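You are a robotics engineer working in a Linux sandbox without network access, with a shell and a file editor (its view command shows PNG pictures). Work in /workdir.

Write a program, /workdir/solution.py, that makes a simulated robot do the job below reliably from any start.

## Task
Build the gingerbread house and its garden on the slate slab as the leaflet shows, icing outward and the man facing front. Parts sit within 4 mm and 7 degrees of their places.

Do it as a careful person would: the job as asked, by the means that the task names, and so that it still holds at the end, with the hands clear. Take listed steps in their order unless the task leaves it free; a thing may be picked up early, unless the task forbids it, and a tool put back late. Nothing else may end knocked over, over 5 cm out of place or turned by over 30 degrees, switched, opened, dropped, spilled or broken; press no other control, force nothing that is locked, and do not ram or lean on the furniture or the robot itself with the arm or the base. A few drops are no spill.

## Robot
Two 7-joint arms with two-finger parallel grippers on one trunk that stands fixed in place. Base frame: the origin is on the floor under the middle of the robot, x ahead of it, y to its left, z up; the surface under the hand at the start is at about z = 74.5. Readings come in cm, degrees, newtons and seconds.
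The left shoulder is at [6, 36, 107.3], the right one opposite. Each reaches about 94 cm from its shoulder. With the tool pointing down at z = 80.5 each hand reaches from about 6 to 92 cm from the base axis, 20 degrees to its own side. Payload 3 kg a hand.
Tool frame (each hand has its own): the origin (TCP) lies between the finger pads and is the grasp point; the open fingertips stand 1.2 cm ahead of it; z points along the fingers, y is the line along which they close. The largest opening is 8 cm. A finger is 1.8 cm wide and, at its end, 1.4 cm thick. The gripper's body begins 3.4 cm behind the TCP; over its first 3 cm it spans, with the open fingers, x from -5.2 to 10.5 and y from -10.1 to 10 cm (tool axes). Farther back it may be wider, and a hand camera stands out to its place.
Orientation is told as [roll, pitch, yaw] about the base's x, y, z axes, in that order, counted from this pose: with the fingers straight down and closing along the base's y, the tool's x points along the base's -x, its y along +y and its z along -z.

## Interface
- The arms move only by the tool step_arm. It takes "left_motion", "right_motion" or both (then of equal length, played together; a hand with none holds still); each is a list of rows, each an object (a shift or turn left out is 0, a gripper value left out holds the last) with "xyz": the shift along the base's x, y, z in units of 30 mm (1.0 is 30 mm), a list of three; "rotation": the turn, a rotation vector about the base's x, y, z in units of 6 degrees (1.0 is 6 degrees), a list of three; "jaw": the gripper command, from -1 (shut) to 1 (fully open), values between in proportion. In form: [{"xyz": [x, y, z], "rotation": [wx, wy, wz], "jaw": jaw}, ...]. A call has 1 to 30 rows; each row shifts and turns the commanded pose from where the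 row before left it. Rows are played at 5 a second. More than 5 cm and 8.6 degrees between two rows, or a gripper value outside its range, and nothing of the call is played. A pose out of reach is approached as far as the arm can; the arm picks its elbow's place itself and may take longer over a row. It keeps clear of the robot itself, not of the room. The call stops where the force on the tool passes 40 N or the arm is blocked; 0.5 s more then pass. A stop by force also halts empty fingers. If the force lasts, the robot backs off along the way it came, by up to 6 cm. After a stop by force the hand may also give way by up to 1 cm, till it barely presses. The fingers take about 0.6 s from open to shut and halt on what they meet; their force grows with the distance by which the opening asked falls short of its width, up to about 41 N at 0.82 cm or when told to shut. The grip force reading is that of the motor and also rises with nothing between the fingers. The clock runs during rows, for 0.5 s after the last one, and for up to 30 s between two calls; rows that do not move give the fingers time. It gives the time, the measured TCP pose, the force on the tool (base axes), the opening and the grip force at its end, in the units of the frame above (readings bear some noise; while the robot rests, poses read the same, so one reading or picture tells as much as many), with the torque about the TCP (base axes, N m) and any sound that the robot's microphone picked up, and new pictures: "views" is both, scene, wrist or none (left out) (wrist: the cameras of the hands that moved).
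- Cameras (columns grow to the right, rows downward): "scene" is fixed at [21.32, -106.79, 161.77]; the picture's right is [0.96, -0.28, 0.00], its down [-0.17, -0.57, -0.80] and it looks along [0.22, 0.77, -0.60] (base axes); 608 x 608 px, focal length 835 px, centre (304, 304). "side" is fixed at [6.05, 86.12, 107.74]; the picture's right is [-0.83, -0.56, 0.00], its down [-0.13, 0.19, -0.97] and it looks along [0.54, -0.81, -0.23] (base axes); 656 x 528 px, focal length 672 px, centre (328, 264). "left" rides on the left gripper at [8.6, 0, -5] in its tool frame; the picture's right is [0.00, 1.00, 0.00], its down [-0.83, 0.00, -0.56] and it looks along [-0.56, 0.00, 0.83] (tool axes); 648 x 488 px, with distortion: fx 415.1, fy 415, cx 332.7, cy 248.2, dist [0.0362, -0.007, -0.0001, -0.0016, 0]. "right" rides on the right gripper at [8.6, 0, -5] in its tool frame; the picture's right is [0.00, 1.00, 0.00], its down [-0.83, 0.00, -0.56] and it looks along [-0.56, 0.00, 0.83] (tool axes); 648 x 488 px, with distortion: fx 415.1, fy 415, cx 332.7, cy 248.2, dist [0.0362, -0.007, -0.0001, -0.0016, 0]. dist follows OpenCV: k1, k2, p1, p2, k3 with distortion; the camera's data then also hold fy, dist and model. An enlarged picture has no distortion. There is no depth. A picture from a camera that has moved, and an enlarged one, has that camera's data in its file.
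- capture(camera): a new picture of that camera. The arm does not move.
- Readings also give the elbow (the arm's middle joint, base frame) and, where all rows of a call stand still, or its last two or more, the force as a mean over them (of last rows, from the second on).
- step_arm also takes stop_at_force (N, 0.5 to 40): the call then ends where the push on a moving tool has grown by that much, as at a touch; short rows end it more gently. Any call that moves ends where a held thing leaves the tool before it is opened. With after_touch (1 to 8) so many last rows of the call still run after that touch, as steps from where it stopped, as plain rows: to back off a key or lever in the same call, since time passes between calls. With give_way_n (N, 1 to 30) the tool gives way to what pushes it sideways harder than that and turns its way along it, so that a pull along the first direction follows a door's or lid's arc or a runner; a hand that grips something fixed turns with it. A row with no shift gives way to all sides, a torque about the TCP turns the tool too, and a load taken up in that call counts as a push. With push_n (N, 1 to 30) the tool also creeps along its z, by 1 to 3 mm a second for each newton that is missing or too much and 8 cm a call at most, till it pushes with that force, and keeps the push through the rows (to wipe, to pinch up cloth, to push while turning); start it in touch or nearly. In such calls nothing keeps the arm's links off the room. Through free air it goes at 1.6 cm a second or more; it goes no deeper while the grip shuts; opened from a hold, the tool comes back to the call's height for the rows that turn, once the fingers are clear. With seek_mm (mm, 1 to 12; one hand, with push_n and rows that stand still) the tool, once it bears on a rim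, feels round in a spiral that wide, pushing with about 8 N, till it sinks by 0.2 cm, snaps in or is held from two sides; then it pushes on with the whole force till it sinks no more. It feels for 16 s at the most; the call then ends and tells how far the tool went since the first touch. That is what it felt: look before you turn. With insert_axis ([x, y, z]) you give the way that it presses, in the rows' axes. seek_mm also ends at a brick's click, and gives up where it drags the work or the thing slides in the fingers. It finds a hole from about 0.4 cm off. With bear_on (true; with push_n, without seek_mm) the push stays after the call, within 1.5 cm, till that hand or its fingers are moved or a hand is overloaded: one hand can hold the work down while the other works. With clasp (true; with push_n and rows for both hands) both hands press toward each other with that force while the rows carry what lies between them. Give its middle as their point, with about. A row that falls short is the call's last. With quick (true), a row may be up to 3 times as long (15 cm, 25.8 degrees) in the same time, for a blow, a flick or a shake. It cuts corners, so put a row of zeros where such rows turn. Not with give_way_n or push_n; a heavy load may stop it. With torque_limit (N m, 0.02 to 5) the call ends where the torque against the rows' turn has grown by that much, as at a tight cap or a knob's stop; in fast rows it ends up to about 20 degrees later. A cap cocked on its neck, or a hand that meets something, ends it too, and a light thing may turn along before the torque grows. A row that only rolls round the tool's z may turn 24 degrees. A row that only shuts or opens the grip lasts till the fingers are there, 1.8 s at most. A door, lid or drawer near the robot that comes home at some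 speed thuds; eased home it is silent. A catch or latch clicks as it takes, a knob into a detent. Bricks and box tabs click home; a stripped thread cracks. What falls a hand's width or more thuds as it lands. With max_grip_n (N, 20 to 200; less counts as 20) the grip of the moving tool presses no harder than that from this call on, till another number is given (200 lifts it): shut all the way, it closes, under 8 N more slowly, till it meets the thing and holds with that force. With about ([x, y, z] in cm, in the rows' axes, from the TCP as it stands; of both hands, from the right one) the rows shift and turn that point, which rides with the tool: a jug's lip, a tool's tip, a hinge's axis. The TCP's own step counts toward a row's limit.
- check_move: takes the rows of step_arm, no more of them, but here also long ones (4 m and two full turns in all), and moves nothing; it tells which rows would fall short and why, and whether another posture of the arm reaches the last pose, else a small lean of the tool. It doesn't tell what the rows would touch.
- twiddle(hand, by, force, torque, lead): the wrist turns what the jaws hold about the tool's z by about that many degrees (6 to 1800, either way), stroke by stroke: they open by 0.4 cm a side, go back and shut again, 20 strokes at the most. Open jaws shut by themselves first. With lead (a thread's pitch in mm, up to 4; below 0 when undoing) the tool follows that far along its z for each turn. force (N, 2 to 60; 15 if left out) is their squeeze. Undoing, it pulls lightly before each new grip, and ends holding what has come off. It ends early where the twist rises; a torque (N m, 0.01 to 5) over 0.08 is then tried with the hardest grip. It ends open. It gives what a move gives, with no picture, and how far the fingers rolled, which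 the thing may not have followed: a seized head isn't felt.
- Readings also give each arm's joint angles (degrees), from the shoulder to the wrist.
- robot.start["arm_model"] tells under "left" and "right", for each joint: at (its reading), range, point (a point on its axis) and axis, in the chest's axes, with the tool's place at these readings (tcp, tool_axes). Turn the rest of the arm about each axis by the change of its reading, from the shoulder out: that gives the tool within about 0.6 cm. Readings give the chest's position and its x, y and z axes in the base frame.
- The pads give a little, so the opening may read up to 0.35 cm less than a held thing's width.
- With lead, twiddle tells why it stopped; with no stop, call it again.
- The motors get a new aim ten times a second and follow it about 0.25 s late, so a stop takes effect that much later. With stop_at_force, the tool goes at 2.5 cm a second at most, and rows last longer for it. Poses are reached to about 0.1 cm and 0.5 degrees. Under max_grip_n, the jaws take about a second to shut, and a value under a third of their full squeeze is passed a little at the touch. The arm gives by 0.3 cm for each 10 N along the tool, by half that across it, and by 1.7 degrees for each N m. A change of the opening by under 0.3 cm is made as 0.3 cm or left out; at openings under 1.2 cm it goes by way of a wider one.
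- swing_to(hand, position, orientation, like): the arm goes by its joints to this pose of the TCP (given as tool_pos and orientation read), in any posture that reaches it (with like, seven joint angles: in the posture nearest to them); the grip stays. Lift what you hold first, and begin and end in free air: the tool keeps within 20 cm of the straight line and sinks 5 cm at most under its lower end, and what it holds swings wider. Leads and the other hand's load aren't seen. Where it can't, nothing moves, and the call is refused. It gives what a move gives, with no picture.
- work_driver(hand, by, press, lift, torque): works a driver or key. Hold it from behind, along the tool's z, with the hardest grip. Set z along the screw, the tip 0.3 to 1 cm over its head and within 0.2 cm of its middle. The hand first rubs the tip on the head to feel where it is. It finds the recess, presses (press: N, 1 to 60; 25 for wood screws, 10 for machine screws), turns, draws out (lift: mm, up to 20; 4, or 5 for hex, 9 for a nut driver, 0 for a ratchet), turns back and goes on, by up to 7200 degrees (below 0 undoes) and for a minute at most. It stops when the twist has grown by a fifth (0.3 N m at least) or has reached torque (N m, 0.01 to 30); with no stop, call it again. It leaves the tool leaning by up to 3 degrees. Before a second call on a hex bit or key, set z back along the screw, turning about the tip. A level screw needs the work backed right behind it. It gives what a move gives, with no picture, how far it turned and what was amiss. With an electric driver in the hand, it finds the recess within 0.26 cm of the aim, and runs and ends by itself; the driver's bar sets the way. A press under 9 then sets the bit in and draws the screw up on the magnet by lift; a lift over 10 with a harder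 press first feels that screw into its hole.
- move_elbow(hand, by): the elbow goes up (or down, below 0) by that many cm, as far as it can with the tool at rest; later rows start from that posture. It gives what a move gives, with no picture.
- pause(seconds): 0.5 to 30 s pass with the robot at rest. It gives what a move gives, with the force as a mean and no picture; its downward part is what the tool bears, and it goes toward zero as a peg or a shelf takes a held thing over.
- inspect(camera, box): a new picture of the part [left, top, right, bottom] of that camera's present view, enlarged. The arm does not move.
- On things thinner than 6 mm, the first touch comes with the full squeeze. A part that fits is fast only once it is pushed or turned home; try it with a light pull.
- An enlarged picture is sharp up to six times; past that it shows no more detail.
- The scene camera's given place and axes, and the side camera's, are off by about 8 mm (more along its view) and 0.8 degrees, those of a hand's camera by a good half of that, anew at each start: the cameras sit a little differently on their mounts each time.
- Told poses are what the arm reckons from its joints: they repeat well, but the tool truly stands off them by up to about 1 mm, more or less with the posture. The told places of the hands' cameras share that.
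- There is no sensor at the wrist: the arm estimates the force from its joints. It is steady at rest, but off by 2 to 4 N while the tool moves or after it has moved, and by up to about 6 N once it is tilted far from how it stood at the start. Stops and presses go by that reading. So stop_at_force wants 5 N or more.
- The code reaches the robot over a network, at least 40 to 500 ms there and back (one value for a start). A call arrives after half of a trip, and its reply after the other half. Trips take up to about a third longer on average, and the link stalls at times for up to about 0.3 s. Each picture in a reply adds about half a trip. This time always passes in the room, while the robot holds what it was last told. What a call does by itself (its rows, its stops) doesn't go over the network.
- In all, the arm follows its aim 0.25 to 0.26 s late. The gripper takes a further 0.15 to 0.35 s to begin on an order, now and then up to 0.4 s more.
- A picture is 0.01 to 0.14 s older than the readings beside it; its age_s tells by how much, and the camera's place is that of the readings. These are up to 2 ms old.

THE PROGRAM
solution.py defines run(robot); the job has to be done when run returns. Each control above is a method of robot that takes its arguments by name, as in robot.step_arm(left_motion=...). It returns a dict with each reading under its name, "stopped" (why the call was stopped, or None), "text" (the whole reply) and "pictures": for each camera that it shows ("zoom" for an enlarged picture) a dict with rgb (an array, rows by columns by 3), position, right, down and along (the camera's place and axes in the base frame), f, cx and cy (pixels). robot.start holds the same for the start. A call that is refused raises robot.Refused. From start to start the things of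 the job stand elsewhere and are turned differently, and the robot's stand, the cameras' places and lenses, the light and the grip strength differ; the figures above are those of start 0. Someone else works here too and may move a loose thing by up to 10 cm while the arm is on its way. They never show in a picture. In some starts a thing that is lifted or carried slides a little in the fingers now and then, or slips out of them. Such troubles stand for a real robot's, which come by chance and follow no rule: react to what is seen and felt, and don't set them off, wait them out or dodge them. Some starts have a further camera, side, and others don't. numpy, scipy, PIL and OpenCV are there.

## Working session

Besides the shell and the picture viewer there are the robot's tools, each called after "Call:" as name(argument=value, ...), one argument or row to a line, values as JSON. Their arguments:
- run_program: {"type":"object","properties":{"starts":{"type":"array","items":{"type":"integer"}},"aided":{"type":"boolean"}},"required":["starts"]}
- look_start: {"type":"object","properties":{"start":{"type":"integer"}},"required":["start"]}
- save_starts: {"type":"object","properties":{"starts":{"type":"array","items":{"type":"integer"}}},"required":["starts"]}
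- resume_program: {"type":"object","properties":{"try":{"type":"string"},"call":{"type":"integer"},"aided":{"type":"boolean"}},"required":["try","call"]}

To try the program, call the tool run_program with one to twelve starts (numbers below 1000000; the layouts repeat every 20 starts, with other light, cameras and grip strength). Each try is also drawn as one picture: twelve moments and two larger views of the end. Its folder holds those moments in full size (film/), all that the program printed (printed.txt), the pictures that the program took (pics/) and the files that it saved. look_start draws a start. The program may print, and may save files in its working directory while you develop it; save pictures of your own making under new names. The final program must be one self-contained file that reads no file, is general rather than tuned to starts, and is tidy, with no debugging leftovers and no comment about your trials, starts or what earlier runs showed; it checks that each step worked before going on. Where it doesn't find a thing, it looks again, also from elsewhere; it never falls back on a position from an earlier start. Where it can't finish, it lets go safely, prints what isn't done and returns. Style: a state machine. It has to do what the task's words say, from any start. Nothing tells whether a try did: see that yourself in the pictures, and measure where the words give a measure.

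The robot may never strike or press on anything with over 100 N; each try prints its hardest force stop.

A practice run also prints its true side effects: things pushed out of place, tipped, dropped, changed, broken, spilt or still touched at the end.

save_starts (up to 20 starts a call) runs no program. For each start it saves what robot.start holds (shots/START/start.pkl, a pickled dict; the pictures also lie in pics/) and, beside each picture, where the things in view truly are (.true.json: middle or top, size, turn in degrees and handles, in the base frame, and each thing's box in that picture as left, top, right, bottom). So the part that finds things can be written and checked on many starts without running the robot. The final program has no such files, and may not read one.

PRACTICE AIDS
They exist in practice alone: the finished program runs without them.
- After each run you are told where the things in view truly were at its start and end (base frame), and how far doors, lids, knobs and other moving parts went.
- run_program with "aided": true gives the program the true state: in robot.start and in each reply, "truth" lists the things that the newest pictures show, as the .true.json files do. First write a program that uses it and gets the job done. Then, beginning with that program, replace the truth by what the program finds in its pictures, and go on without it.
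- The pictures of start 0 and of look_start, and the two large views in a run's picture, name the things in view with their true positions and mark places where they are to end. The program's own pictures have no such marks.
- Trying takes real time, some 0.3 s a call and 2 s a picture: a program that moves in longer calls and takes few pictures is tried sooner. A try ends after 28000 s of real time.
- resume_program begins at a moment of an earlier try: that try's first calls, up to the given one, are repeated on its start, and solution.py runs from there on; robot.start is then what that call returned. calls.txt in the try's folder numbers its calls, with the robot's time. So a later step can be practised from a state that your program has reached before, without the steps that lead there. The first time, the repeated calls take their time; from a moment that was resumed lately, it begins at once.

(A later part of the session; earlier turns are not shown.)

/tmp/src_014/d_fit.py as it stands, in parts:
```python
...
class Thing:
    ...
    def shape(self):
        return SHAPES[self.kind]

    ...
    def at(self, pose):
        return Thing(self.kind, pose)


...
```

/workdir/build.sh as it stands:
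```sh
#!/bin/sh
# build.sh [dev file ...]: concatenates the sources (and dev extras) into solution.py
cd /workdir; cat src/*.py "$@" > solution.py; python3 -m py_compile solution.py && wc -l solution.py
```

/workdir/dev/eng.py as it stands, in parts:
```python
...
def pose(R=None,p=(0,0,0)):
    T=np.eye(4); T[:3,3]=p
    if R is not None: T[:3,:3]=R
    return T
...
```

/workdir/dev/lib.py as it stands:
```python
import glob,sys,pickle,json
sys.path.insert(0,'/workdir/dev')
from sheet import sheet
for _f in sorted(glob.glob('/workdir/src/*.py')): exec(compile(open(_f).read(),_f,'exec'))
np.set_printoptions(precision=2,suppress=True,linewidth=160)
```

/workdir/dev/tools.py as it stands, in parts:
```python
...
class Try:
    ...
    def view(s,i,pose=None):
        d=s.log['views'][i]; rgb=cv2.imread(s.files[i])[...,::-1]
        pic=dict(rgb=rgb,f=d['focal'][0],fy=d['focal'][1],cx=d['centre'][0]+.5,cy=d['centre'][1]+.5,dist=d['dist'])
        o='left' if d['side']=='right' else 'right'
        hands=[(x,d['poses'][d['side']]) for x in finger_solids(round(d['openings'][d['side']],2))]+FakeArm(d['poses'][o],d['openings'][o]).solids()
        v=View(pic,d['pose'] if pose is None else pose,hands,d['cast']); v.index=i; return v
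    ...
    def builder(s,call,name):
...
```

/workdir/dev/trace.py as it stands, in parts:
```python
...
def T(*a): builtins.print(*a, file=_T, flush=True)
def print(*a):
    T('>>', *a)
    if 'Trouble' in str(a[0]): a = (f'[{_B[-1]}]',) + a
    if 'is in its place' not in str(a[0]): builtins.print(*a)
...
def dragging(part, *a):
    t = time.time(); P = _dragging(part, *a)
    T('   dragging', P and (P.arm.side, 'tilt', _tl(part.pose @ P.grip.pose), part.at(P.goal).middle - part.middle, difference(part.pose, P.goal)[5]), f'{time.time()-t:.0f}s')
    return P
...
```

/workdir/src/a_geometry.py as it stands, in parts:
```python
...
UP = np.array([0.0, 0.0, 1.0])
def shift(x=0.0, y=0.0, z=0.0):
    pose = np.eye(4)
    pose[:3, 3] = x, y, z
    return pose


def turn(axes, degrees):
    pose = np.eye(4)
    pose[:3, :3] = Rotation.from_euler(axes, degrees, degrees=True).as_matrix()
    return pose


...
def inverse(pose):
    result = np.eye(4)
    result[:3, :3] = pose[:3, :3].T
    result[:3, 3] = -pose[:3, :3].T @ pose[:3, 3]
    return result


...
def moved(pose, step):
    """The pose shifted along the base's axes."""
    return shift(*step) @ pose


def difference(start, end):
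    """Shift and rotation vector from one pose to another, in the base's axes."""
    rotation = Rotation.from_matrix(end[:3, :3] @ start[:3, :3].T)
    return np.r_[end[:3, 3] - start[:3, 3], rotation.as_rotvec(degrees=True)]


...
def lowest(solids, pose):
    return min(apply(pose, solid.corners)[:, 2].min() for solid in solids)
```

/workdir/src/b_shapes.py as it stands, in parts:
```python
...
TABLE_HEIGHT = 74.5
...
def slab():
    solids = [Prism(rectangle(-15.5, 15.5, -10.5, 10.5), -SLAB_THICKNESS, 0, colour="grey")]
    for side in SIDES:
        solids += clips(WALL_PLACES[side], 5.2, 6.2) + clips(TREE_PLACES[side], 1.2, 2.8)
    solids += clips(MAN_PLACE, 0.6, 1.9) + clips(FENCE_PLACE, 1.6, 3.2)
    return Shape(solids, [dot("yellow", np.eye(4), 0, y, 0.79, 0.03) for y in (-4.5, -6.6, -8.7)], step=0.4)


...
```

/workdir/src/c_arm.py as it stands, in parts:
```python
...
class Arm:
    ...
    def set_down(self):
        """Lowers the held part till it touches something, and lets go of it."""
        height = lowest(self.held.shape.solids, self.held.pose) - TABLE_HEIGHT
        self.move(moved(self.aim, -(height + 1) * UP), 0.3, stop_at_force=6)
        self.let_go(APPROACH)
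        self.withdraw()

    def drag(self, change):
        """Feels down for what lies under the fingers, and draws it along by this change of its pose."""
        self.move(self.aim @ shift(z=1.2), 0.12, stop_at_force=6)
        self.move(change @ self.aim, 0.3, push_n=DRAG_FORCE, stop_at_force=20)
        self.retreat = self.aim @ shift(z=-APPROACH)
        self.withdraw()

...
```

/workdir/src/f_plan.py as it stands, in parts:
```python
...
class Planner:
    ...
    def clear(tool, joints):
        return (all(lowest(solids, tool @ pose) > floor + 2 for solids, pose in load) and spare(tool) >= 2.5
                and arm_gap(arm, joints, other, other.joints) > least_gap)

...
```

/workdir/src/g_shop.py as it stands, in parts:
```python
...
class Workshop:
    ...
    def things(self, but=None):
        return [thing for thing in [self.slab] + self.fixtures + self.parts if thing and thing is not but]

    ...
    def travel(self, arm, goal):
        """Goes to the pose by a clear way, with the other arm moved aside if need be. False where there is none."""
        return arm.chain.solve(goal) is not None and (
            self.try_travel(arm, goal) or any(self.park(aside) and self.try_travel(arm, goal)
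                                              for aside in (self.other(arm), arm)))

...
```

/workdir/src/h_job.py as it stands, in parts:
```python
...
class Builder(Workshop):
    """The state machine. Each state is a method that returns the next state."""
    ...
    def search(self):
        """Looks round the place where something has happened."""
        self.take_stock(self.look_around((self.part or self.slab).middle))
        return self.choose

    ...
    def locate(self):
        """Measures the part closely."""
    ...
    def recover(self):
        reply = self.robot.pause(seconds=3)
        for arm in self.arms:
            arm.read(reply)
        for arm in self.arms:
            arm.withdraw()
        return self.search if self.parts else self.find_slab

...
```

View /workdir/runs/016_start23/film.png

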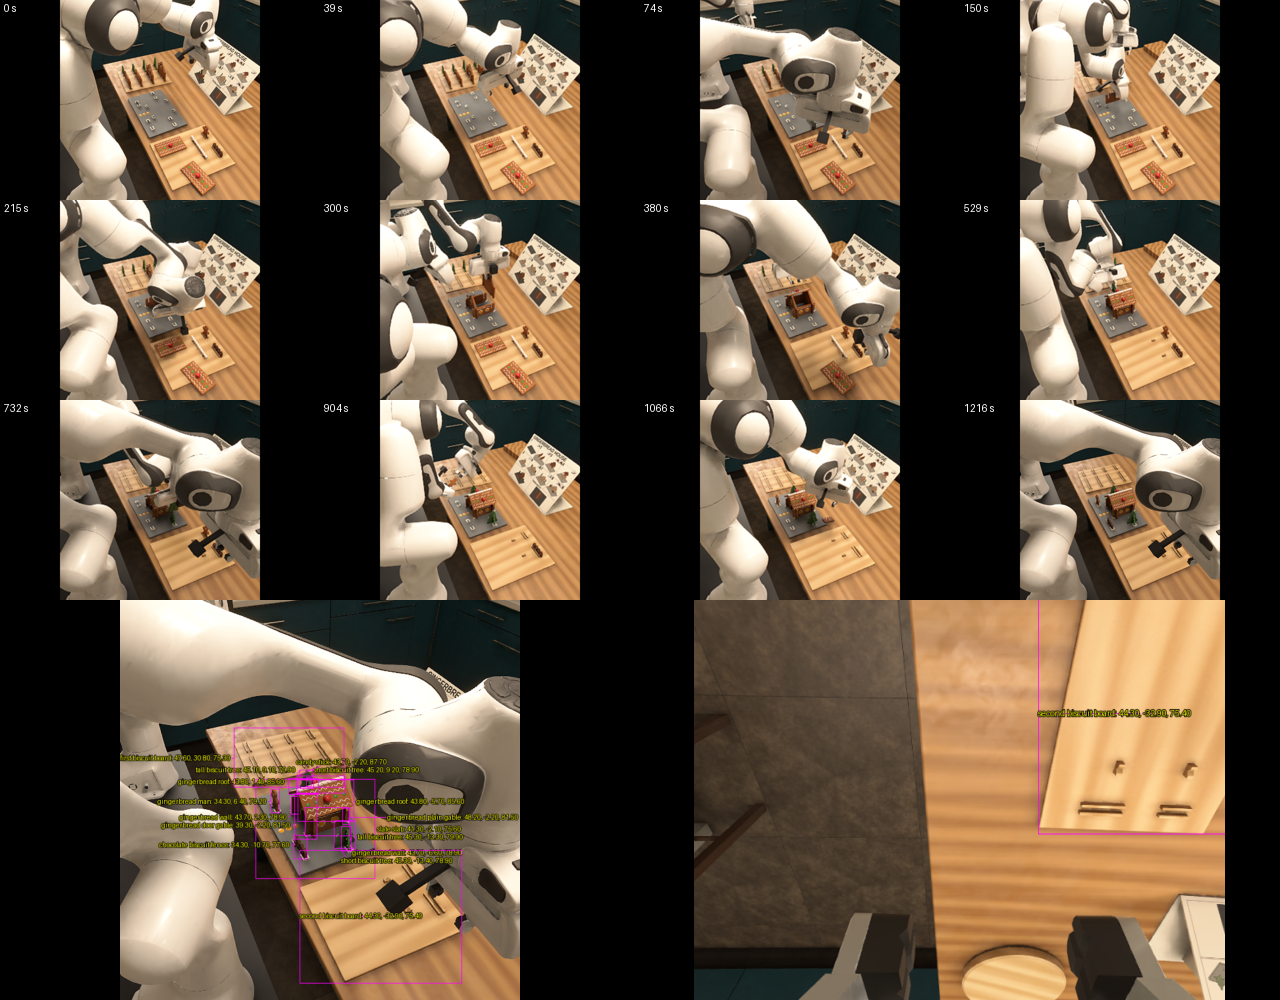

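```bash
cd /workdir && sed -n 88,125p runs/016_start30/trace.txt | cut -c1-250; echo ======; sed -n 138,149p runs/016_start27/trace.txt | cut -c1-200; sed -n 181,215p runs/016_start27/trace.txt | cut -c1-200; echo =====; sed -n 355,500p runs/016_start23/trace.txt | grep -v "fit#" | cut -c1-220
```

```text
   fit#52 door gable v[42] agree 0.38 seen 185 [-0.07  0.14 -0.03  0.07 -0.02 -0.27]
decide [door gable] call 114 t 237.3 real 397
   transfer left [0.   0.   9.25] w 0.7 tilt 0 0 drop 0.05 cost 1.1 1s
reach [door gable] call 114 t 237.3 real 400
   fit#53 door gable v[43] agree 0.75 seen 68 [ 0.01 -0.1   0.04  0.11  0.25  0.2 ]
grasp [door gable] call 118 t 246.9 real 406
   fit#54 door gable v[44] agree 0.74 seen 52 [0.02 0.02 0.01 0.09 0.03 0.04]
   closed 0.67
lift [door gable] call 122 t 250.9 real 412
carry [door gable] call 123 t 255.5 real 415
   setting left [-0.   -0.    9.25] w 0.67 tilt 0 0 drop 0.05 cost 0.1 0s
   SHORT right [24.07  0.22] [ 69.7 -36.4   2.6 132.7 -28.5  75.4  77.3] clock: 273.7 left_tool_pos: [48.44, -1.43, 92.94] left_orientation: [-0.2, 0.1, -99.2] left_ft_force: [0.8, -1.5, 1.5] left_torque: [0.06, 0.08, 0.08]
>> Trouble: the right hand was stopped on its way down
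recover [door gable] call 129 t 273.7 real 444
search [door gable] call 130 t 273.7 real 449
   fit#55 slab v[45] agree 0.51 seen 575 [ 0.04  0.05 -0.14  0.05 -0.01  0.  ]
   fit#56 slab v[46] agree 0.57 seen 632 [ 0.12  0.04 -0.05  0.02 -0.02  0.09]
   fit#57 plain gable v[45, 46] agree 0.53 seen 95 [ 0.06  0.26 -0.03  0.35 -0.4  -0.33]
   fit#58 plain gable v[45, 46] agree 0.57 seen 95 [ 0.06  0.26 -0.03  0.35 -0.4  -0.33]
   fit#59 tall tree v[45, 46] agree 0.50 seen 40 [-0.07 -0.07 -0.06  0.14  0.35 -3.11]
   fit#60 tall tree v[45, 46] agree 0.37 seen 5 [-0.01 -0.    0.   -0.01  0.1  -0.05]
   fit#61 wall v[45, 46] agree 0.59 seen 395 [-0.01  0.05 -0.08  0.33 -0.27 -0.17]
   fit#62 wall v[45, 46] agree 0.36 seen 305 [-0.    0.02 -0.06  0.09 -0.29 -0.16]
   fit#63 wall v[45, 46] agree 0.83 seen 252 [ 0.01  0.07 -0.04  0.47 -0.66 -0.3 ]
   fit#64 wall v[45, 46] agree 0.27 seen 331 [ 0.01  0.06 -0.04  0.46 -0.67 -0.29]
   fit#65 man v[45, 46] agree 0.00 seen 0 [0. 0. 0. 0. 0. 0.]
   fit#66 man v[45, 46] agree 0.00 seen 0 [0. 0. 0. 0. 0. 0.]
   fit#67 short tree v[45, 46] agree 0.49 seen 79 [ 0.02 -0.03 -0.03  0.4  -0.84 -1.1 ]
   fit#68 short tree v[45, 46] agree 0.64 seen 70 [-0.   -0.01 -0.03  0.63 -0.22 -0.71]
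   fit#69 fence v[45, 46] agree 0.00 seen 0 [0. 0. 0. 0. 0. 0.]
   fit#70 stick v[45, 46] agree 0.00 seen 0 [0. 0. 0. 0. 0. 0.]
   fit#71 roof v[45, 46] agree 0.00 seen 0 [0. 0. 0. 0. 0. 0.]
   fit#72 roof v[45, 46] agree 0.00 seen 0 [0. 0. 0. 0. 0. 0.]
choose [door gable] call 136 t 296.0 real 482
carry [door gable] call 136 t 296.0 real 482
   setting left [-0.   -0.    9.25] w 0.67 tilt 0 0 drop 0.05 cost 0.1 0s
   fit#73 slab v[48, 49] agree 0.55 seen 969 [ 0.05  0.09  0.01 -0.02 -0.02 -0.1 ]
   fit#74 slab v[47] agree 0.64 seen 421 [-0.03 -0.01 -0.05 -0.06  0.    0.04]
======
   fit#75 slab v[65, 66] agree 0.52 seen 709 [-0.12  0.01  0.02  0.19 -0.02  0.06]
   fit#76 slab v[64] agree 0.60 seen 257 [-0.02  0.09  0.06  0.04  0.04  0.  ]
   fit#77 plain gable v[64, 66] agree 0.58 seen 269 [-0.01  0.08  0.02  0.01 -0.03  0.24]
>> The plain gable is in its place.
choose [plain gable] call 176 t 295.9 real 504
locate [left roof] call 176 t 295.9 real 504
   fit#78 slab v[67, 68] agree 0.48 seen 446 [-0.1   0.07  0.04  0.04 -0.02 -0.04]
   fit#79 roof v[68] agree 0.65 seen 438 [ 0.18 -0.01 -0.16 -0.64  0.17 -0.01]
decide [left roof] call 179 t 301.7 real 514
   transfer left [-0.22  0.    2.32] w 1.7 tilt 4 25 drop 0.05 cost 1.9 1s
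reach [left roof] call 179 t 301.7 real 515
   REFUSED swing_to it found no way there; nothing moved
>> Trouble: the left arm finds no clear way
recover [left roof] call 230 t 334.8 real 541
search [left roof] call 231 t 334.8 real 543
   fit#80 slab v[69] agree 0.59 seen 475 [-0.13  0.05  0.1  -0.05  0.05  0.09]
   fit#81 slab v[70] agree 0.47 seen 466 [-0.09  0.11  0.09  0.12 -0.   -0.01]
   fit#82 slab v[71] agree 0.60 seen 238 [-0.08 -0.04 -0.09  0.02 -0.02 -0.05]
   fit#83 slab v[72] agree 0.52 seen 263 [-0.08  0.15  0.04 -0.05 -0.01  0.13]
   fit#84 plain gable v[69, 70, 71, 72] agree 0.54 seen 225 [-0.05 -0.08 -0.13 -0.25 -0.04 -0.35]
   fit#85 plain gable v[69, 70, 71, 72] agree 0.21 seen 298 [-0.05 -0.08 -0.13 -0.17 -0.07 -0.33]
   fit#86 door gable v[69, 70, 71, 72] agree 0.42 seen 312 [-0.03  0.    0.05 -0.56  0.08 -0.19]
   fit#87 door gable v[69, 70, 71, 72] agree 0.33 seen 238 [-0.02 -0.02  0.06 -0.06 -0.11 -0.32]
   fit#88 tall tree v[69, 70, 71, 72] agree 0.00 seen 0 [0. 0. 0. 0. 0. 0.]
   fit#89 tall tree v[69, 70, 71, 72] agree 0.53 seen 10 [-0.15  0.03 -0.    0.07  0.32 -0.27]
   fit#90 man v[69, 70, 71, 72] agree 0.56 seen 385 [ 0.14 -0.06 -0.05  0.29  0.21  0.21]
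   fit#91 man v[69, 70, 71, 72] agree 0.35 seen 284 [ 0.14 -0.07 -0.06  0.4   0.14  0.29]
   fit#92 short tree v[69, 70, 71, 72] agree 0.00 seen 0 [0. 0. 0. 0. 0. 0.]
   fit#93 short tree v[69, 70, 71, 72] agree 0.00 seen 0 [0. 0. 0. 0. 0. 0.]
   fit#94 fence v[69, 70, 71, 72] agree 0.64 seen 177 [ 0.07 -0.12 -0.01  0.3  -0.85  0.02]
   fit#95 stick v[69, 70, 71, 72] agree 0.59 seen 410 [ 0.15 -0.14 -0.19  0.84 -0.26  0.44]
   fit#96 roof v[69, 70, 71, 72] agree 0.61 seen 963 [ 0.16 -0.08 -0.19  0.38 -0.32 -0.04]
   fit#97 roof v[69, 70, 71, 72] agree 0.56 seen 1121 [-0.05  0.01 -0.03  0.26  0.64 -0.21]
choose [left roof] call 240 t 356.8 real 561
locate [left roof] call 240 t 356.8 real 561
   fit#98 slab v[73, 74] agree 0.43 seen 180 [-0.12  0.07 -0.08  0.02 -0.04 -0.02]
   fit#99 roof v[74] agree 0.67 seen 435 [ 0.04  0.01  0.09  0.07  0.16 -0.11]
decide [left roof] call 243 t 365.4 real 573
   transfer left [-0.78 -0.    2.28] w 1.7 tilt 34 5 drop 0.05 cost 2.8 5s
reach [left roof] call 243 t 365.4 real 578
   fit#100 roof v[75] agree 0.69 seen 387 [-0.04  0.18 -0.11 -0.32  0.03 -0.14]
grasp [left roof] call 247 t 376.1 real 586
   fit#101 roof v[76] agree 0.66 seen 288 [ 0.   -0.01 -0.02 -0.1  -0.24 -0.03]
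   closed 1.62
lift [left roof] call 251 t 379.5 real 591
carry [left roof] call 252 t 383.5 real 593
   setting left [-0.78 -0.    2.28] w 1.62 tilt 34 5 drop 0.05 cost 0.1 0s
=====
   closed 0.67
lift [man] call 423 t 777.7 real 1308
carry [man] call 424 t 781.6 real 1311
   setting right [ 0.   -0.    5.65] w 0.67 tilt 1 0 drop 0.05 cost 0.1 0s
   STOP right stopped in row 12 (right hand): the held thing left the tool; the commanded pose is now th ['heard: thud'] [-1.8, -1.0, 1.0] left to go [-0.04  0.06 -8.31] w 0.0
>> Trouble: the man slipped out of the fingers
recover [man] call 427 t 791.4 real 1326
search [man] call 428 t 791.4 real 1329
   identify#181 v[165, 166, 167, 168] 1/1 9s man [27.9  0.7 74.8] up [ 0.01  1.   -0.01]
choose [man] call 437 t 818.1 real 1360
locate [man] call 437 t 818.1 real 1360
decide [man] call 440 t 828.2 real 1373
   transfer NO PLAN 0s
   relay right [0.   1.05 0.22] w 3.8 tilt 31 False drop 0.0 cost 6.3 68s
reach [man] call 440 t 828.2 real 1441
grasp [man] call 445 t 866.3 real 1466
   closed 3.58
lift [man] call 449 t 870.0 real 1470
carry [man] call 450 t 874.3 real 1472
   setting NO PLAN 0s
present [man] call 450 t 874.3 real 1472
   handover left [0.   0.   5.65] w 0.7 tilt 89 60 drop 0.05 cost 0.6 3s
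   handover left [0.   0.   5.65] w 0.7 tilt 61 61 drop 0.05 cost 0.6 3s
reach [man] call 457 t 888.7 real 1500
grasp [man] call 461 t 904.4 real 1516
   closed 0.67
take_over [man] call 465 t 907.9 real 1522
carry [man] call 468 t 921.3 real 1538
   setting left [0.   0.   5.65] w 0.67 tilt 61 0 drop 0.05 cost 0.1 0s
align [man] call 475 t 935.7 real 1562
insert [man] call 476 t 938.1 real 1564
release [man] call 482 t 942.8 real 1575
check [man] call 484 t 948.5 real 1582
>> The man is in its place.
choose [man] call 487 t 948.5 real 1584
locate [fence] call 487 t 948.5 real 1584
decide [fence] call 490 t 953.6 real 1590
   transfer right [-0.   -0.09  2.34] w 6.4 tilt 15 15 drop 0.05 cost 4.4 24s
reach [fence] call 490 t 953.6 real 1614
grasp [fence] call 493 t 981.2 real 1630
   closed 6.05
lift [fence] call 497 t 984.9 real 1634
carry [fence] call 498 t 989.2 real 1637
   setting right [ 0.   -0.09  2.34] w 6.05 tilt 15 15 drop 0.05 cost 1.4 0s
   STOP right stopped (right hand): the held thing left the tool; the commanded pose is now the measured [] [-3.6, 2.2, 2.1] left to go [-14.53   8.61  -0.22] w 4.19
>> Trouble: the right arm was stopped on its way
recover [fence] call 502 t 997.4 real 1648
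>> Trouble: the fence slipped out of the fingers
recover [fence] call 503 t 997.4 real 1650
search [fence] call 504 t 997.4 real 1652
   identify#215 v[191, 192, 193, 194] 1/1 4s fence [ 53.6 -15.1  75.7] up [0.27 0.96 0.03]
choose [fence] call 513 t 1024.6 real 1673
locate [fence] call 513 t 1024.6 real 1673
decide [fence] call 516 t 1033.8 real 1681
   transfer NO PLAN 0s
   relay right [-1.3   0.92  1.7 ] w 3.4 tilt 16 False drop 0.0 cost 8.6 42s
reach [fence] call 516 t 1033.8 real 1723
grasp [fence] call 519 t 1067.7 real 1742
   closed 3.15
lift [fence] call 523 t 1071.3 real 1747
carry [fence] call 524 t 1075.5 real 1749
   setting NO PLAN 0s
present [fence] call 524 t 1075.5 real 1749
   handover left [-0.   -0.46  2.46] w 6.4 tilt 132 68 drop 0.05 cost 3.7 20s
   handover left [-0.   -0.46  2.46] w 6.4 tilt 68 68 drop 0.05 cost 3.6 20s
reach [fence] call 531 t 1106.4 real 1824
grasp [fence] call 535 t 1137.0 real 1853
   closed 6.3
take_over [fence] call 539 t 1140.7 real 1860
carry [fence] call 542 t 1153.1 real 1872
   setting left [-0.   -0.46  2.46] w 6.3 tilt 68 45 drop 0.05 cost 0.9 0s
   REFUSED swing_to it found no way there; nothing moved
align [fence] call 551 t 1171.1 real 1900
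insert [fence] call 552 t 1173.5 real 1901
release [fence] call 558 t 1178.1 real 1909
check [fence] call 560 t 1183.6 real 1913
>> The fence is in its place.
choose [fence] call 563 t 1183.6 real 1916
review [] call 563 t 1183.6 real 1916
```

```bash
cd /workdir && grep -v "fit#" runs/014_start23/trace.txt | awk '/slipped/{f=1} f' | grep -n "" | sed -n 1,60p | cut -c1-200; cat dev/ed.py; ls runs/015_start27; ls dev
```

```text
1:>> Trouble: the tall tree slipped out of the fingers
2:recover [right tall tree] call 394 t 708.0 real 1131
3:search [right tall tree] call 395 t 708.0 real 1133
4:   identify#160 v[149, 150, 151, 152] 1/1 14s tall tree [55.3 -9.9 75.3] up [ 0.24  0.96 -0.1 ]
5:choose [right tall tree] call 404 t 735.1 real 1168
6:locate [right tall tree] call 404 t 735.1 real 1168
7:   transfer NO PLAN 1s
8:   relay NO PLAN 5s
9:   fetch NO PLAN 0s
10:>> Trouble: no grip fits the tall tree
11:recover [right tall tree] call 407 t 744.7 real 1184
12:search [right tall tree] call 408 t 744.7 real 1190
13:choose [right tall tree] call 416 t 770.5 real 1207
14:locate [right tall tree] call 416 t 770.5 real 1207
15:   transfer NO PLAN 1s
16:   relay NO PLAN 12s
17:   fetch NO PLAN 0s
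18:>> Trouble: no grip fits the tall tree
19:recover [right tall tree] call 419 t 774.9 real 1226
20:search [right tall tree] call 420 t 774.9 real 1232
21:choose [right tall tree] call 428 t 801.4 real 1251
22:locate [right tall tree] call 428 t 801.4 real 1251
23:   transfer NO PLAN 1s
24:   relay NO PLAN 10s
25:   fetch NO PLAN 0s
26:>> Trouble: no grip fits the tall tree
27:recover [right tall tree] call 431 t 806.2 real 1269
28:search [right tall tree] call 432 t 806.2 real 1275
29:   identify#197 v[167, 168, 169, 170] 0/1 4s 
30:choose [right tall tree] call 440 t 833.0 real 1297
31:scan [right tall tree] call 440 t 833.0 real 1297
32:   identify#207 v[171, 172, 173, 174] 0/1 2s 
33:   identify#217 v[175, 176, 177, 178] 1/1 4s tall tree [49.8  9.4 79. ] up [ 0.23 -0.89 -0.4 ]
34:choose [right tall tree] call 458 t 882.9 real 1350
35:locate [right tall tree] call 458 t 882.9 real 1350
36:>> Trouble: the tall tree is not seen where it was
37:recover [right tall tree] call 468 t 901.0 real 1371
38:search [right tall tree] call 469 t 901.0 real 1374
39:   identify#240 v[185, 186, 187, 188] 0/1 4s 
40:choose [right tall tree] call 478 t 926.9 real 1398
41:scan [right tall tree] call 478 t 926.9 real 1398
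42:   identify#245 v[189, 190, 191, 192] 0/1 1s 
43:   identify#255 v[193, 194, 195, 196] 0/1 1s 
44:   identify#265 v[197, 198, 199, 200] 0/1 4s 
45:   identify#275 v[201, 202, 203, 204] 0/1 2s 
46:   identify#285 v[205, 206, 207, 208] 0/1 3s 
47:   identify#295 v[209, 210, 211, 212] 0/1 1s 
48:   identify#305 v[213, 214, 215, 216] 0/1 0s 
49:>> The right tall tree is not to be seen.
50:finish [right tall tree] call 539 t 1093.3 real 1545
51:>> Not done: right tall tree, man, fence.
52:mounts [array([ 0.21, -0.37, -0.89, -0.28, -0.11,  0.17]), array([-0.63,  0.17,  0.57, -0.12, -0.43, -0.34])] casts [array([0.06, 0.07], dtype=float32), array([0.06, 0.1 ], dtype=float32)] slab [ 4
def sub(path, old, new):
    s = open(path).read(); assert s.count(old) == 1, (path, old, s.count(old)); open(path, 'w').write(s.replace(old, new))
def between(path, a, b, new):
    s = open(path).read(); assert s.count(a) == 1, (path, a, s.count(a)); i = s.index(a); j = s.index(b, i); open(path, 'w').write(s[:i] + new + s[j:])
calls.txt
film
film.png
printed.txt
solution.py
base.py
bench.py
bundle.py
ed.py
eng.py
fallen.py
lib.py
logsheet.py
m1.py
m2.py
m3.py
m4.py
m5.py
m6.py
plans.py
sheet.py
show.py
squeeze.py
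survey.py
tools.py
trace.py
```

```bash
cd /workdir && export PYTHONPATH=dev:$PYTHONPATH && sed -n 400,408p runs/014_start23/calls.txt | cut -c1-150; cat > dev/prep.py <<'EOF'
# prep.py RUN CALL STATE -> /tmp/prep.py : a dev hook that loads the builder's state of that moment
from tools import *
import base64
R=Try(sys.argv[1]); B=R.builder(int(sys.argv[2]),sys.argv[3])
st=pickle.load(open(f"/workdir/shots/{int(R.dir.split('start')[-1].split('_')[0])%20}/start.pkl",'rb'))
D=dict(slab=B.slab.pose.tolist(),parts=[(t.kind,t.pose.tolist()) for t in B.parts],fixtures=[(t.kind,t.pose.tolist()) for t in B.fixtures if t],
  arms=[dict(mount=a.mount.tolist(),cast=list(map(float,a.cast)),aim=a.aim.tolist(),held=B.parts.index(a.held) if a.held else None,in_hand=a.in_hand.tolist() if a.held else None) for a in B.arms],
  step=B.steps.index(B.step),part=B.parts.index(B.part) if B.part else None)
open('/tmp/prep.py','w').write(f'''
_D={D!r}
def _prepare(b):
    b.slab=Thing('slab',np.array(_D['slab'])); b.parts=[Thing(k,np.array(p)) for k,p in _D['parts']]; b.fixtures=[Thing(k,np.array(p)) for k,p in _D['fixtures']]
    for a,d in zip(b.arms,_D['arms']):
        a.mount,a.cast,a.aim=np.array(d['mount']),np.array(d['cast']),np.array(d['aim'])
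        if d['held'] is not None: a.held,a.in_hand=b.parts[d['held']],np.array(d['in_hand'])
    b.step=b.steps[_D['step']]; b.part=None if _D['part'] is None else b.parts[_D['part']]
    b.find_slab=b.{sys.argv[3]}
''')
EOF
python3 dev/prep.py 014_start23 404 choose && ./build.sh dev/trace.py /tmp/prep.py
```

```text
400 730.1 s swing_to
401 730.2 s capture
402 735.1 s swing_to
403 735.3 s capture
404 744.7 s swing_to
405 744.9 s capture
406 745.2 s inspect
407 753.9 s pause
408 755.5 s swing_to
2354 solution.py
```

Call:
resume_program(
  try="014_start23",
  call=403,
  aided=true,
)

```text
start 23: the program ran to its end; ended at 1083 s after 139 calls; force stops 0; side effects: gb crown1 is still touched; picture: runs/017_start23/film.png
truly, at the start (base frame, cm): slate slab middle [41.3, -2.1, 75.6], turned -90.0 degrees; gingerbread wall middle [35.9, 27.5, 78.3], turned -93.0 degrees; gingerbread door gable middle [50.4, 26.6, 80.9], turned -93.0 degrees; short biscuit tree middle [36.6, 39.0, 78.3], turned -93.0 degrees; tall biscuit tree middle [51.1, 38.1, 79.3], turned -93.0 degrees; gingerbread roof middle [37.6, -26.2, 76.4], turned -92.0 degrees; gingerbread wall middle [42.9, 27.1, 78.3], turned -93.0 degrees; gingerbread plain gable middle [58.4, 26.1, 80.9], turned -93.0 degrees; short biscuit tree middle [43.6, 38.6, 78.3], turned -93.0 degrees; tall biscuit tree middle [59.1, 37.6, 79.3], turned -93.0 degrees; gingerbread roof middle [40.6, -43.9, 76.4], turned -170.0 degrees; gingerbread man middle [55.6, -27.3, 78.6], turned -92.0 degrees; chocolate biscuit fence middle [55.2, -37.3, 77.0], turned -92.0 degrees; candy stick middle [48.9, -32.0, 76.6], turned 0.0 degrees; first biscuit board middle [47.6, 30.8, 75.3], turned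 -93.0 degrees; second biscuit board middle [44.4, -32.9, 75.4], turned -92.0 degrees
truly, at the end (base frame, cm): slate slab middle [41.3, -2.1, 75.6], turned -90.0 degrees; gingerbread wall middle [43.7, 2.4, 78.9], turned -180.0 degrees; gingerbread door gable middle [39.3, -2.0, 81.5], turned -90.0 degrees; short biscuit tree middle [45.2, 9.2, 78.9], turned -90.0 degrees; tall biscuit tree middle [45.2, 9.2, 79.9], turned -180.0 degrees; gingerbread roof middle [43.9, 1.6, 85.6], turned -90.0 degrees; gingerbread wall middle [43.8, -6.6, 78.9], turned 0.0 degrees; gingerbread plain gable middle [48.2, -2.0, 81.5], turned 90.0 degrees; short biscuit tree middle [45.3, -13.4, 78.9], turned 90.0 degrees; tall biscuit tree middle [36.2, 54.7, 107.9], turned -93.0 degrees; gingerbread roof middle [43.8, -5.6, 85.6], turned -90.0 degrees; gingerbread man middle [55.6, -27.3, 78.6], turned -92.0 degrees; chocolate biscuit fence middle [55.3, -37.3, 77.0], turned -92.0 degrees; candy stick middle [43.9, -2.0, 87.7], turned -90.0 degrees; second biscuit board middle [44.4, -32.9, 75.4], turned -92.0 degrees; first biscuit board middle [47.6, 30.8, 75.3], turned -93.0 degrees
[locate] Trouble: the tall tree is not seen where it was
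[locate] Trouble: the tall tree is not seen where it was
[locate] Trouble: the tall tree is not seen where it was
The right tall tree is not to be seen.
Not done: right tall tree, man, fence.
```

```bash
cd /workdir && cut -c1-220 runs/017_start23/trace.txt | head -90; head -20 runs/017_start23/calls.txt; grep -n "" runs/014_start23/trace.txt | awk '/slipped/{print; exit}'
```

```text
choose [right tall tree] call 0 t None real 654
locate [right tall tree] call 0 t None real 654
   fit#0 slab v[0, 1] agree 0.68 seen 140 [ 0.    0.03 -0.06  0.02  0.03 -0.01]
   fit#1 tall tree v[1] agree 0.01 seen 183 [ 0.25  0.06  0.06 -0.   -0.   -0.58]
   fit#2 slab v[2, 3] agree 0.56 seen 238 [-0.02  0.11 -0.04  0.06 -0.01 -0.06]
   fit#3 tall tree v[3] agree 0.01 seen 178 [ 0.49  0.12  0.07  0.36 -0.71  2.53]
   fit#4 slab v[4, 5] agree 0.57 seen 188 [0.03 0.07 0.   0.02 0.01 0.02]
   fit#5 tall tree v[5] agree 0.01 seen 182 [ 0.38  0.31 -0.06  0.02 -0.37 -0.43]
>> Trouble: the tall tree is not seen where it was
recover [right tall tree] call 10 t 734.0 real 677
search [right tall tree] call 11 t 734.0 real 681
   fit#6 slab v[6] agree 0.63 seen 194 [ 0.06  0.08 -0.02  0.    0.05 -0.12]
   fit#7 slab v[7] agree 0.58 seen 409 [-0.09  0.17 -0.08  0.04 -0.06  0.05]
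   fit#8 slab v[8] agree 0.64 seen 387 [ 0.04  0.11 -0.05  0.   -0.04  0.01]
   fit#9 slab v[9] agree 0.54 seen 450 [ 0.04  0.13 -0.1   0.05 -0.04  0.03]
   identify#10 v[6, 7, 8, 9] 0/1 3s 
   fit#11 stick v[6, 7, 8, 9] agree 0.71 seen 342 [ 0.11  0.06  0.05 -0.19  0.28  0.33]
   fit#12 tall tree v[6, 7, 8, 9] agree 0.61 seen 283 [ 0.    0.05 -0.09  0.15  0.38  0.66]
   fit#13 short tree v[6, 7, 8, 9] agree 0.61 seen 375 [ 0.04 -0.   -0.03  0.42  0.03 -0.52]
   fit#14 man v[6, 7, 8, 9] agree 0.62 seen 343 [ 0.02 -0.09 -0.11  0.23 -0.2   0.9 ]
   fit#15 man v[6, 7, 8, 9] agree 0.32 seen 284 [ 0.02 -0.1  -0.11  0.31 -0.29  0.97]
   fit#16 fence v[6, 7, 8, 9] agree 0.80 seen 102 [-0.05  0.01  0.05  0.41 -0.61  0.76]
choose [right tall tree] call 19 t 756.1 real 707
scan [right tall tree] call 19 t 756.1 real 707
   fit#17 slab v[10] agree 0.52 seen 317 [-0.05 -0.11  0.04  0.02  0.01 -0.07]
   fit#18 slab v[11] agree 0.55 seen 153 [-0.   -0.02 -0.08 -0.02 -0.03 -0.02]
   fit#19 slab v[12] agree 0.12 seen 497 [-0.05  0.14 -0.08 -0.04 -0.01 -0.09]
   fit#20 slab v[13] agree 0.56 seen 129 [-0.01 -0.07 -0.08 -0.01  0.02  0.01]
   identify#21 v[10, 11, 12, 13] 1/1 2s tall tree [21.4 -0.7 79.6] up [ 0.52 -0.56  0.65]
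   fit#22 stick v[10, 11, 12, 13] agree 0.00 seen 0 [0. 0. 0. 0. 0. 0.]
   fit#23 tall tree v[10, 11, 12, 13] agree 0.52 seen 289 [ 0.02 -0.03 -0.08  0.76  0.25  0.4 ]
   fit#24 tall tree v[10, 11, 12, 13] agree 0.22 seen 35 [-0.06 -0.01  0.02  2.72 -1.27  3.99]
   fit#25 short tree v[10, 11, 12, 13] agree 0.00 seen 0 [0. 0. 0. 0. 0. 0.]
   fit#26 man v[10, 11, 12, 13] agree 0.80 seen 13 [-0.12  0.07 -0.07 -0.02  0.09 -0.38]
   fit#27 man v[10, 11, 12, 13] agree 0.80 seen 13 [-0.12  0.07 -0.07 -0.02  0.09 -0.38]
   fit#28 fence v[10, 11, 12, 13] agree 0.00 seen 0 [0. 0. 0. 0. 0. 0.]
   identify#29 v[10, 11, 12, 13] 1/1 2s tall tree [21.4 -0.7 79.6] up [ 0.52 -0.56  0.65]
choose [right tall tree] call 28 t 781.0 real 745
locate [right tall tree] call 28 t 781.0 real 745
   fit#30 slab v[14, 15] agree 0.55 seen 449 [ 0.06 -0.01  0.12  0.03 -0.04  0.06]
   fit#31 tall tree v[15] agree 0.04 seen 174 [ 0.39 -0.02  0.12 -0.12  0.3  -0.27]
   fit#32 slab v[16, 17] agree 0.58 seen 100 [-0.06 -0.06 -0.08  0.03 -0.06  0.02]
   fit#33 tall tree v[17] agree 0.01 seen 173 [ 0.16  0.02 -0.12  0.19 -2.16  0.72]
   fit#34 slab v[18, 19] agree 0.52 seen 491 [ 0.02  0.01  0.12  0.06 -0.02  0.03]
   fit#35 tall tree v[19] agree 0.03 seen 173 [ 0.59 -0.1   0.03 -0.89  1.22  3.  ]
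>> Trouble: the tall tree is not seen where it was
recover [right tall tree] call 40 t 811.7 real 788
search [right tall tree] call 41 t 811.7 real 793
   fit#36 slab v[20] agree 0.60 seen 414 [ 0.1  -0.   -0.08  0.02 -0.02 -0.03]
   fit#37 slab v[21] agree 0.56 seen 447 [ 0.1  -0.1  -0.07 -0.03 -0.06 -0.03]
   fit#38 slab v[22] agree 0.56 seen 547 [ 0.13 -0.01 -0.    0.02  0.05  0.01]
   fit#39 slab v[23] agree 0.60 seen 501 [ 0.03 -0.11  0.03  0.01  0.03 -0.05]
   identify#40 v[20, 21, 22, 23] 0/1 2s 
   fit#41 stick v[20, 21, 22, 23] agree 0.65 seen 224 [0.06 0.06 0.04 0.06 0.16 0.3 ]
   fit#42 tall tree v[20, 21, 22, 23] agree 0.59 seen 289 [-0.    0.   -0.03  0.47  0.17  0.34]
   fit#43 short tree v[20, 21, 22, 23] agree 0.77 seen 380 [ 0.03 -0.03 -0.02  0.15  0.1  -0.45]
   fit#44 man v[20, 21, 22, 23] agree 0.67 seen 9 [-0.07  0.02 -0.04  0.06 -0.    0.05]
   fit#45 man v[20, 21, 22, 23] agree 0.67 seen 9 [-0.07  0.02 -0.04  0.06 -0.    0.05]
   fit#46 fence v[20, 21, 22, 23] agree 0.00 seen 0 [0. 0. 0. 0. 0. 0.]
choose [right tall tree] call 49 t 834.9 real 819
scan [right tall tree] call 49 t 834.9 real 819
   fit#47 slab v[24] agree 0.53 seen 308 [ 0.03 -0.18 -0.09  0.   -0.02 -0.04]
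   fit#48 slab v[25] agree 0.53 seen 154 [-0.01 -0.03 -0.08 -0.02 -0.03 -0.05]
   fit#49 slab v[26] agree 0.12 seen 502 [-0.09  0.14 -0.11 -0.03 -0.03 -0.09]
   fit#50 slab v[27] agree 0.57 seen 130 [ 0.03 -0.04 -0.08 -0.01  0.02 -0.01]
   identify#51 v[24, 25, 26, 27] 1/1 2s tall tree [35.7  0.3 86.4] up [ 0.93 -0.36  0.07]
   fit#52 stick v[24, 25, 26, 27] agree 0.00 seen 0 [0. 0. 0. 0. 0. 0.]
   fit#53 tall tree v[24, 25, 26, 27] agree 0.49 seen 36 [ 0.07 -0.15  0.08 -0.4   0.96  3.19]
   fit#54 tall tree v[24, 25, 26, 27] agree 0.51 seen 290 [-0.01 -0.02 -0.06  0.69  0.34  0.36]
   fit#55 short tree v[24, 25, 26, 27] agree 0.00 seen 0 [0. 0. 0. 0. 0. 0.]
   fit#56 man v[24, 25, 26, 27] agree 0.76 seen 11 [-0.14  0.08 -0.09 -0.05  0.1  -0.15]
   fit#57 man v[24, 25, 26, 27] agree 0.76 seen 11 [-0.14  0.08 -0.09 -0.05  0.1  -0.15]
   fit#58 fence v[24, 25, 26, 27] agree 0.00 seen 0 [0. 0. 0. 0. 0. 0.]
choose [right tall tree] call 58 t 862.2 real 859
locate [right tall tree] call 58 t 862.2 real 859
   fit#59 slab v[28, 29] agree 0.54 seen 628 [-0.02 -0.06  0.01  0.08 -0.19 -0.06]
   fit#60 tall tree v[29] agree 0.09 seen 165 [ 0.21 -0.3   0.24 -0.45 -0.25  1.05]
   fit#61 slab v[30, 31] agree 0.58 seen 675 [ 0.09 -0.07  0.01  0.06 -0.02  0.  ]
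   fit#62 tall tree v[31] agree 0.11 seen 155 [-0.01 -0.08  0.41  0.44 -0.03 -1.7 ]
   fit#63 slab v[32, 33] agree 0.59 seen 711 [ 0.08 -0.03 -0.03  0.02 -0.03 -0.03]
   fit#64 tall tree v[33] agree 0.07 seen 126 [ 0.7  -0.37  0.09  0.29  1.87 -0.62]
>> Trouble: the tall tree is not seen where it was
recover [right tall tree] call 68 t 883.0 real 890
search [right tall tree] call 69 t 883.0 real 894
   fit#65 slab v[34] agree 0.54 seen 607 [ 0.07 -0.04  0.03 -0.01 -0.06  0.04]
   fit#66 slab v[35] agree 0.50 seen 438 [ 0.1   0.02 -0.11  0.05 -0.03 -0.09]
   fit#67 slab v[36] agree 0.46 seen 459 [ 0.03 -0.05 -0.14  0.04 -0.03 -0.04]
   fit#68 slab v[37] agree 0.52 seen 554 [ 0.07 -0.02 -0.01  0.01  0.04 -0.05]
   identify#69 v[34, 35, 36, 37] 0/1 4s 
   fit#70 stick v[34, 35, 36, 37] agree 0.37 seen 398 [ 0.12  0.09  0.06 -0.14  0.3   0.5 ]
1 2.3 s swing_to
2 2.5 s capture
3 7.2 s swing_to
4 7.4 s capture
5 9.9 s swing_to
6 11.8 s swing_to
7 13.6 s step_arm
8 13.8 s capture
9 15.0 s step_arm
10 17.6 s swing_to
11 20.6 s step_arm
12 20.8 s capture
13 22.1 s step_arm
14 24.2 s swing_to
15 27.3 s step_arm
16 27.4 s capture
17 28.7 s step_arm
18 30.4 s swing_to
19 30.5 s capture
20 34.4 s swing_to
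314:>> Trouble: the tall tree slipped out of the fingers
```

View /workdir/runs/017_start23/film.png

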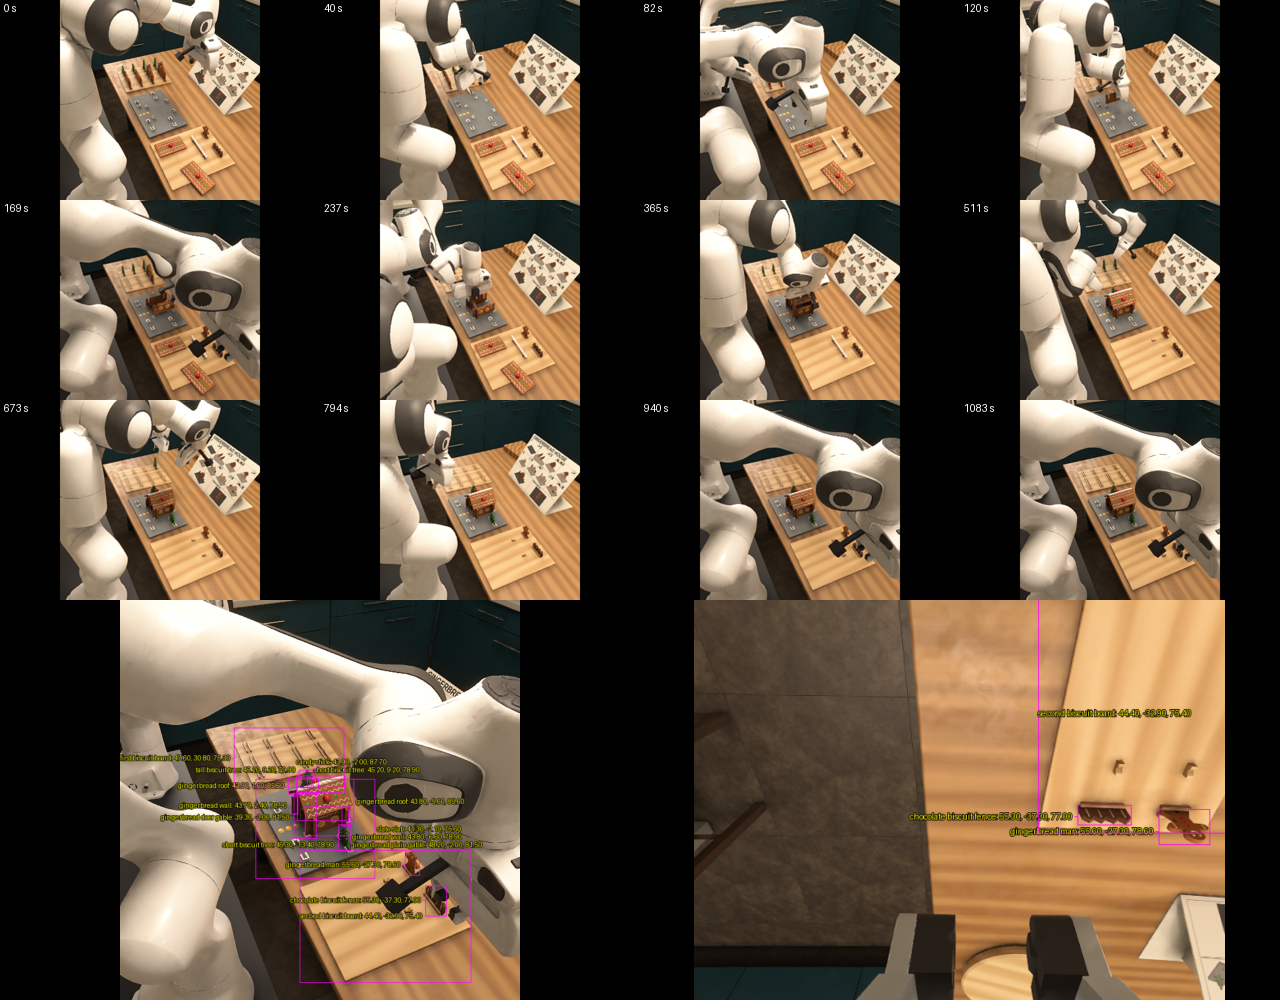

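```bash
cd /workdir && export PYTHONPATH=dev:$PYTHONPATH && python3 - <<'EOF'
from tools import *
R=Try('017_start23')
print('replay openings at first view', R.log['views'][0]['openings'])
O=Try('014_start23'); print('original openings', [v['openings'] for v in O.log['views'] if 396<=v['call']<=406][-1])
i=[k for k,v in enumerate(R.log['views']) if v['side']=='left' and v['box'] is None][0]
cv2.imwrite('/tmp/s.png', R.view(i).rgb.astype('u1')[...,::-1])
EOF
```

```text
replay openings at first view {'left': 3.33, 'right': 1.98}
original openings {'left': 0.0, 'right': 1.98}
```

View /tmp/s.png

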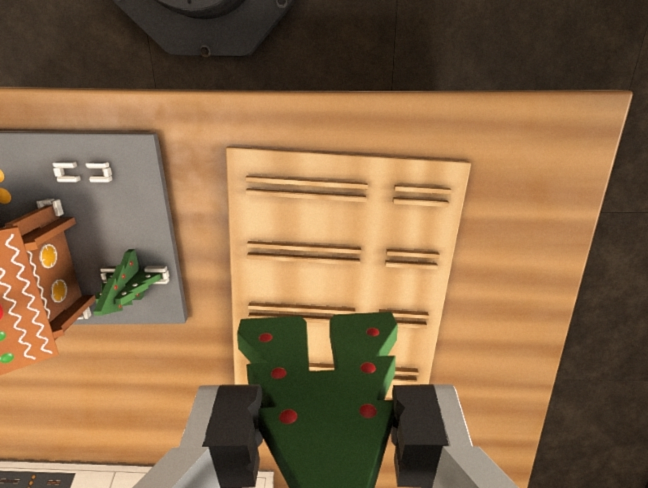

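```bash
cd /workdir && export PYTHONPATH=dev:$PYTHONPATH && cat > dev/lay.py <<'EOF'


# ======== dev only: lay some parts down, drag them, then do the job
def _chain(b, state, until):
    while state.__name__ not in until: state = state()
    return state
def _lay(b, kind, x, y, yaw):
    b.step = next(s for s in b.steps if s.kind == kind); b.in_the_way = True
    b.part = part = next(p for p in b.parts if p.kind == kind and p.pose[2, 2] > .9)
    _chain(b, b.locate, ['carry']); arm = b.holder
    for extra in (0, 180, 45, -45, 90, -90):
        pose = b.slab.pose @ shift(x, y, 0) @ turn('z', yaw + extra) @ turn('x', 45) @ shift(*-part.shape.middle)
        pose = moved(pose, (TABLE_HEIGHT + 4 - lowest(part.shape.solids, pose)) * UP)
        if b.travel(arm, pose @ inverse(arm.in_hand)): break
    arm.set_down(); b.parts.remove(part); b.search()
    for _ in range(2):
        b.part = next((p for p in b.parts if p.kind == kind and p.pose[2, 2] < .9), None)
        if not b.part: T('LAID PART NOT FOUND'); return
        b.locate(); before = b.part.at(b.part.pose)
        b.plan = dragging(b.part, b.arms, b.slab, b.things(but=b.part))
        if not b.plan: T('NO DRAG'); return
        goal = before.at(b.plan.goal); b.drag()()
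        after = next((p for p in b.parts if p.kind == kind and p.pose[2, 2] < .9), None)
        builtins.print('DRAG', kind, 'planned', (goal.middle - before.middle), difference(before.pose, goal.pose)[5].round(), 'got', after and (after.middle - before.middle), after and difference(before.pose, after.pose)[3:])
_survey = Builder.survey
def _scenario(b):
    _survey(b); rng = np.random.default_rng(int(abs(b.slab.pose[1, 3]) * 100))
    kinds = [['tall tree', 'man'], ['short tree', 'fence'], ['wall', 'door gable'], ['plain gable', 'tall tree']][rng.integers(4)]
    for kind, x in zip(kinds, (-8, 8)):
        try: _lay(b, kind, x, 16.5, rng.uniform(-40, 40))
        except Trouble as e:
            builtins.print('scenario trouble', e)
            if isinstance(e, Slipped): b.parts.remove(e.part)
            b.recover()()
    b.in_the_way = False; b.tried_grips.clear()
    return b.choose
Builder.survey = _scenario
EOF
./build.sh dev/trace.py dev/lay.py
```

```text
2382 solution.py
```

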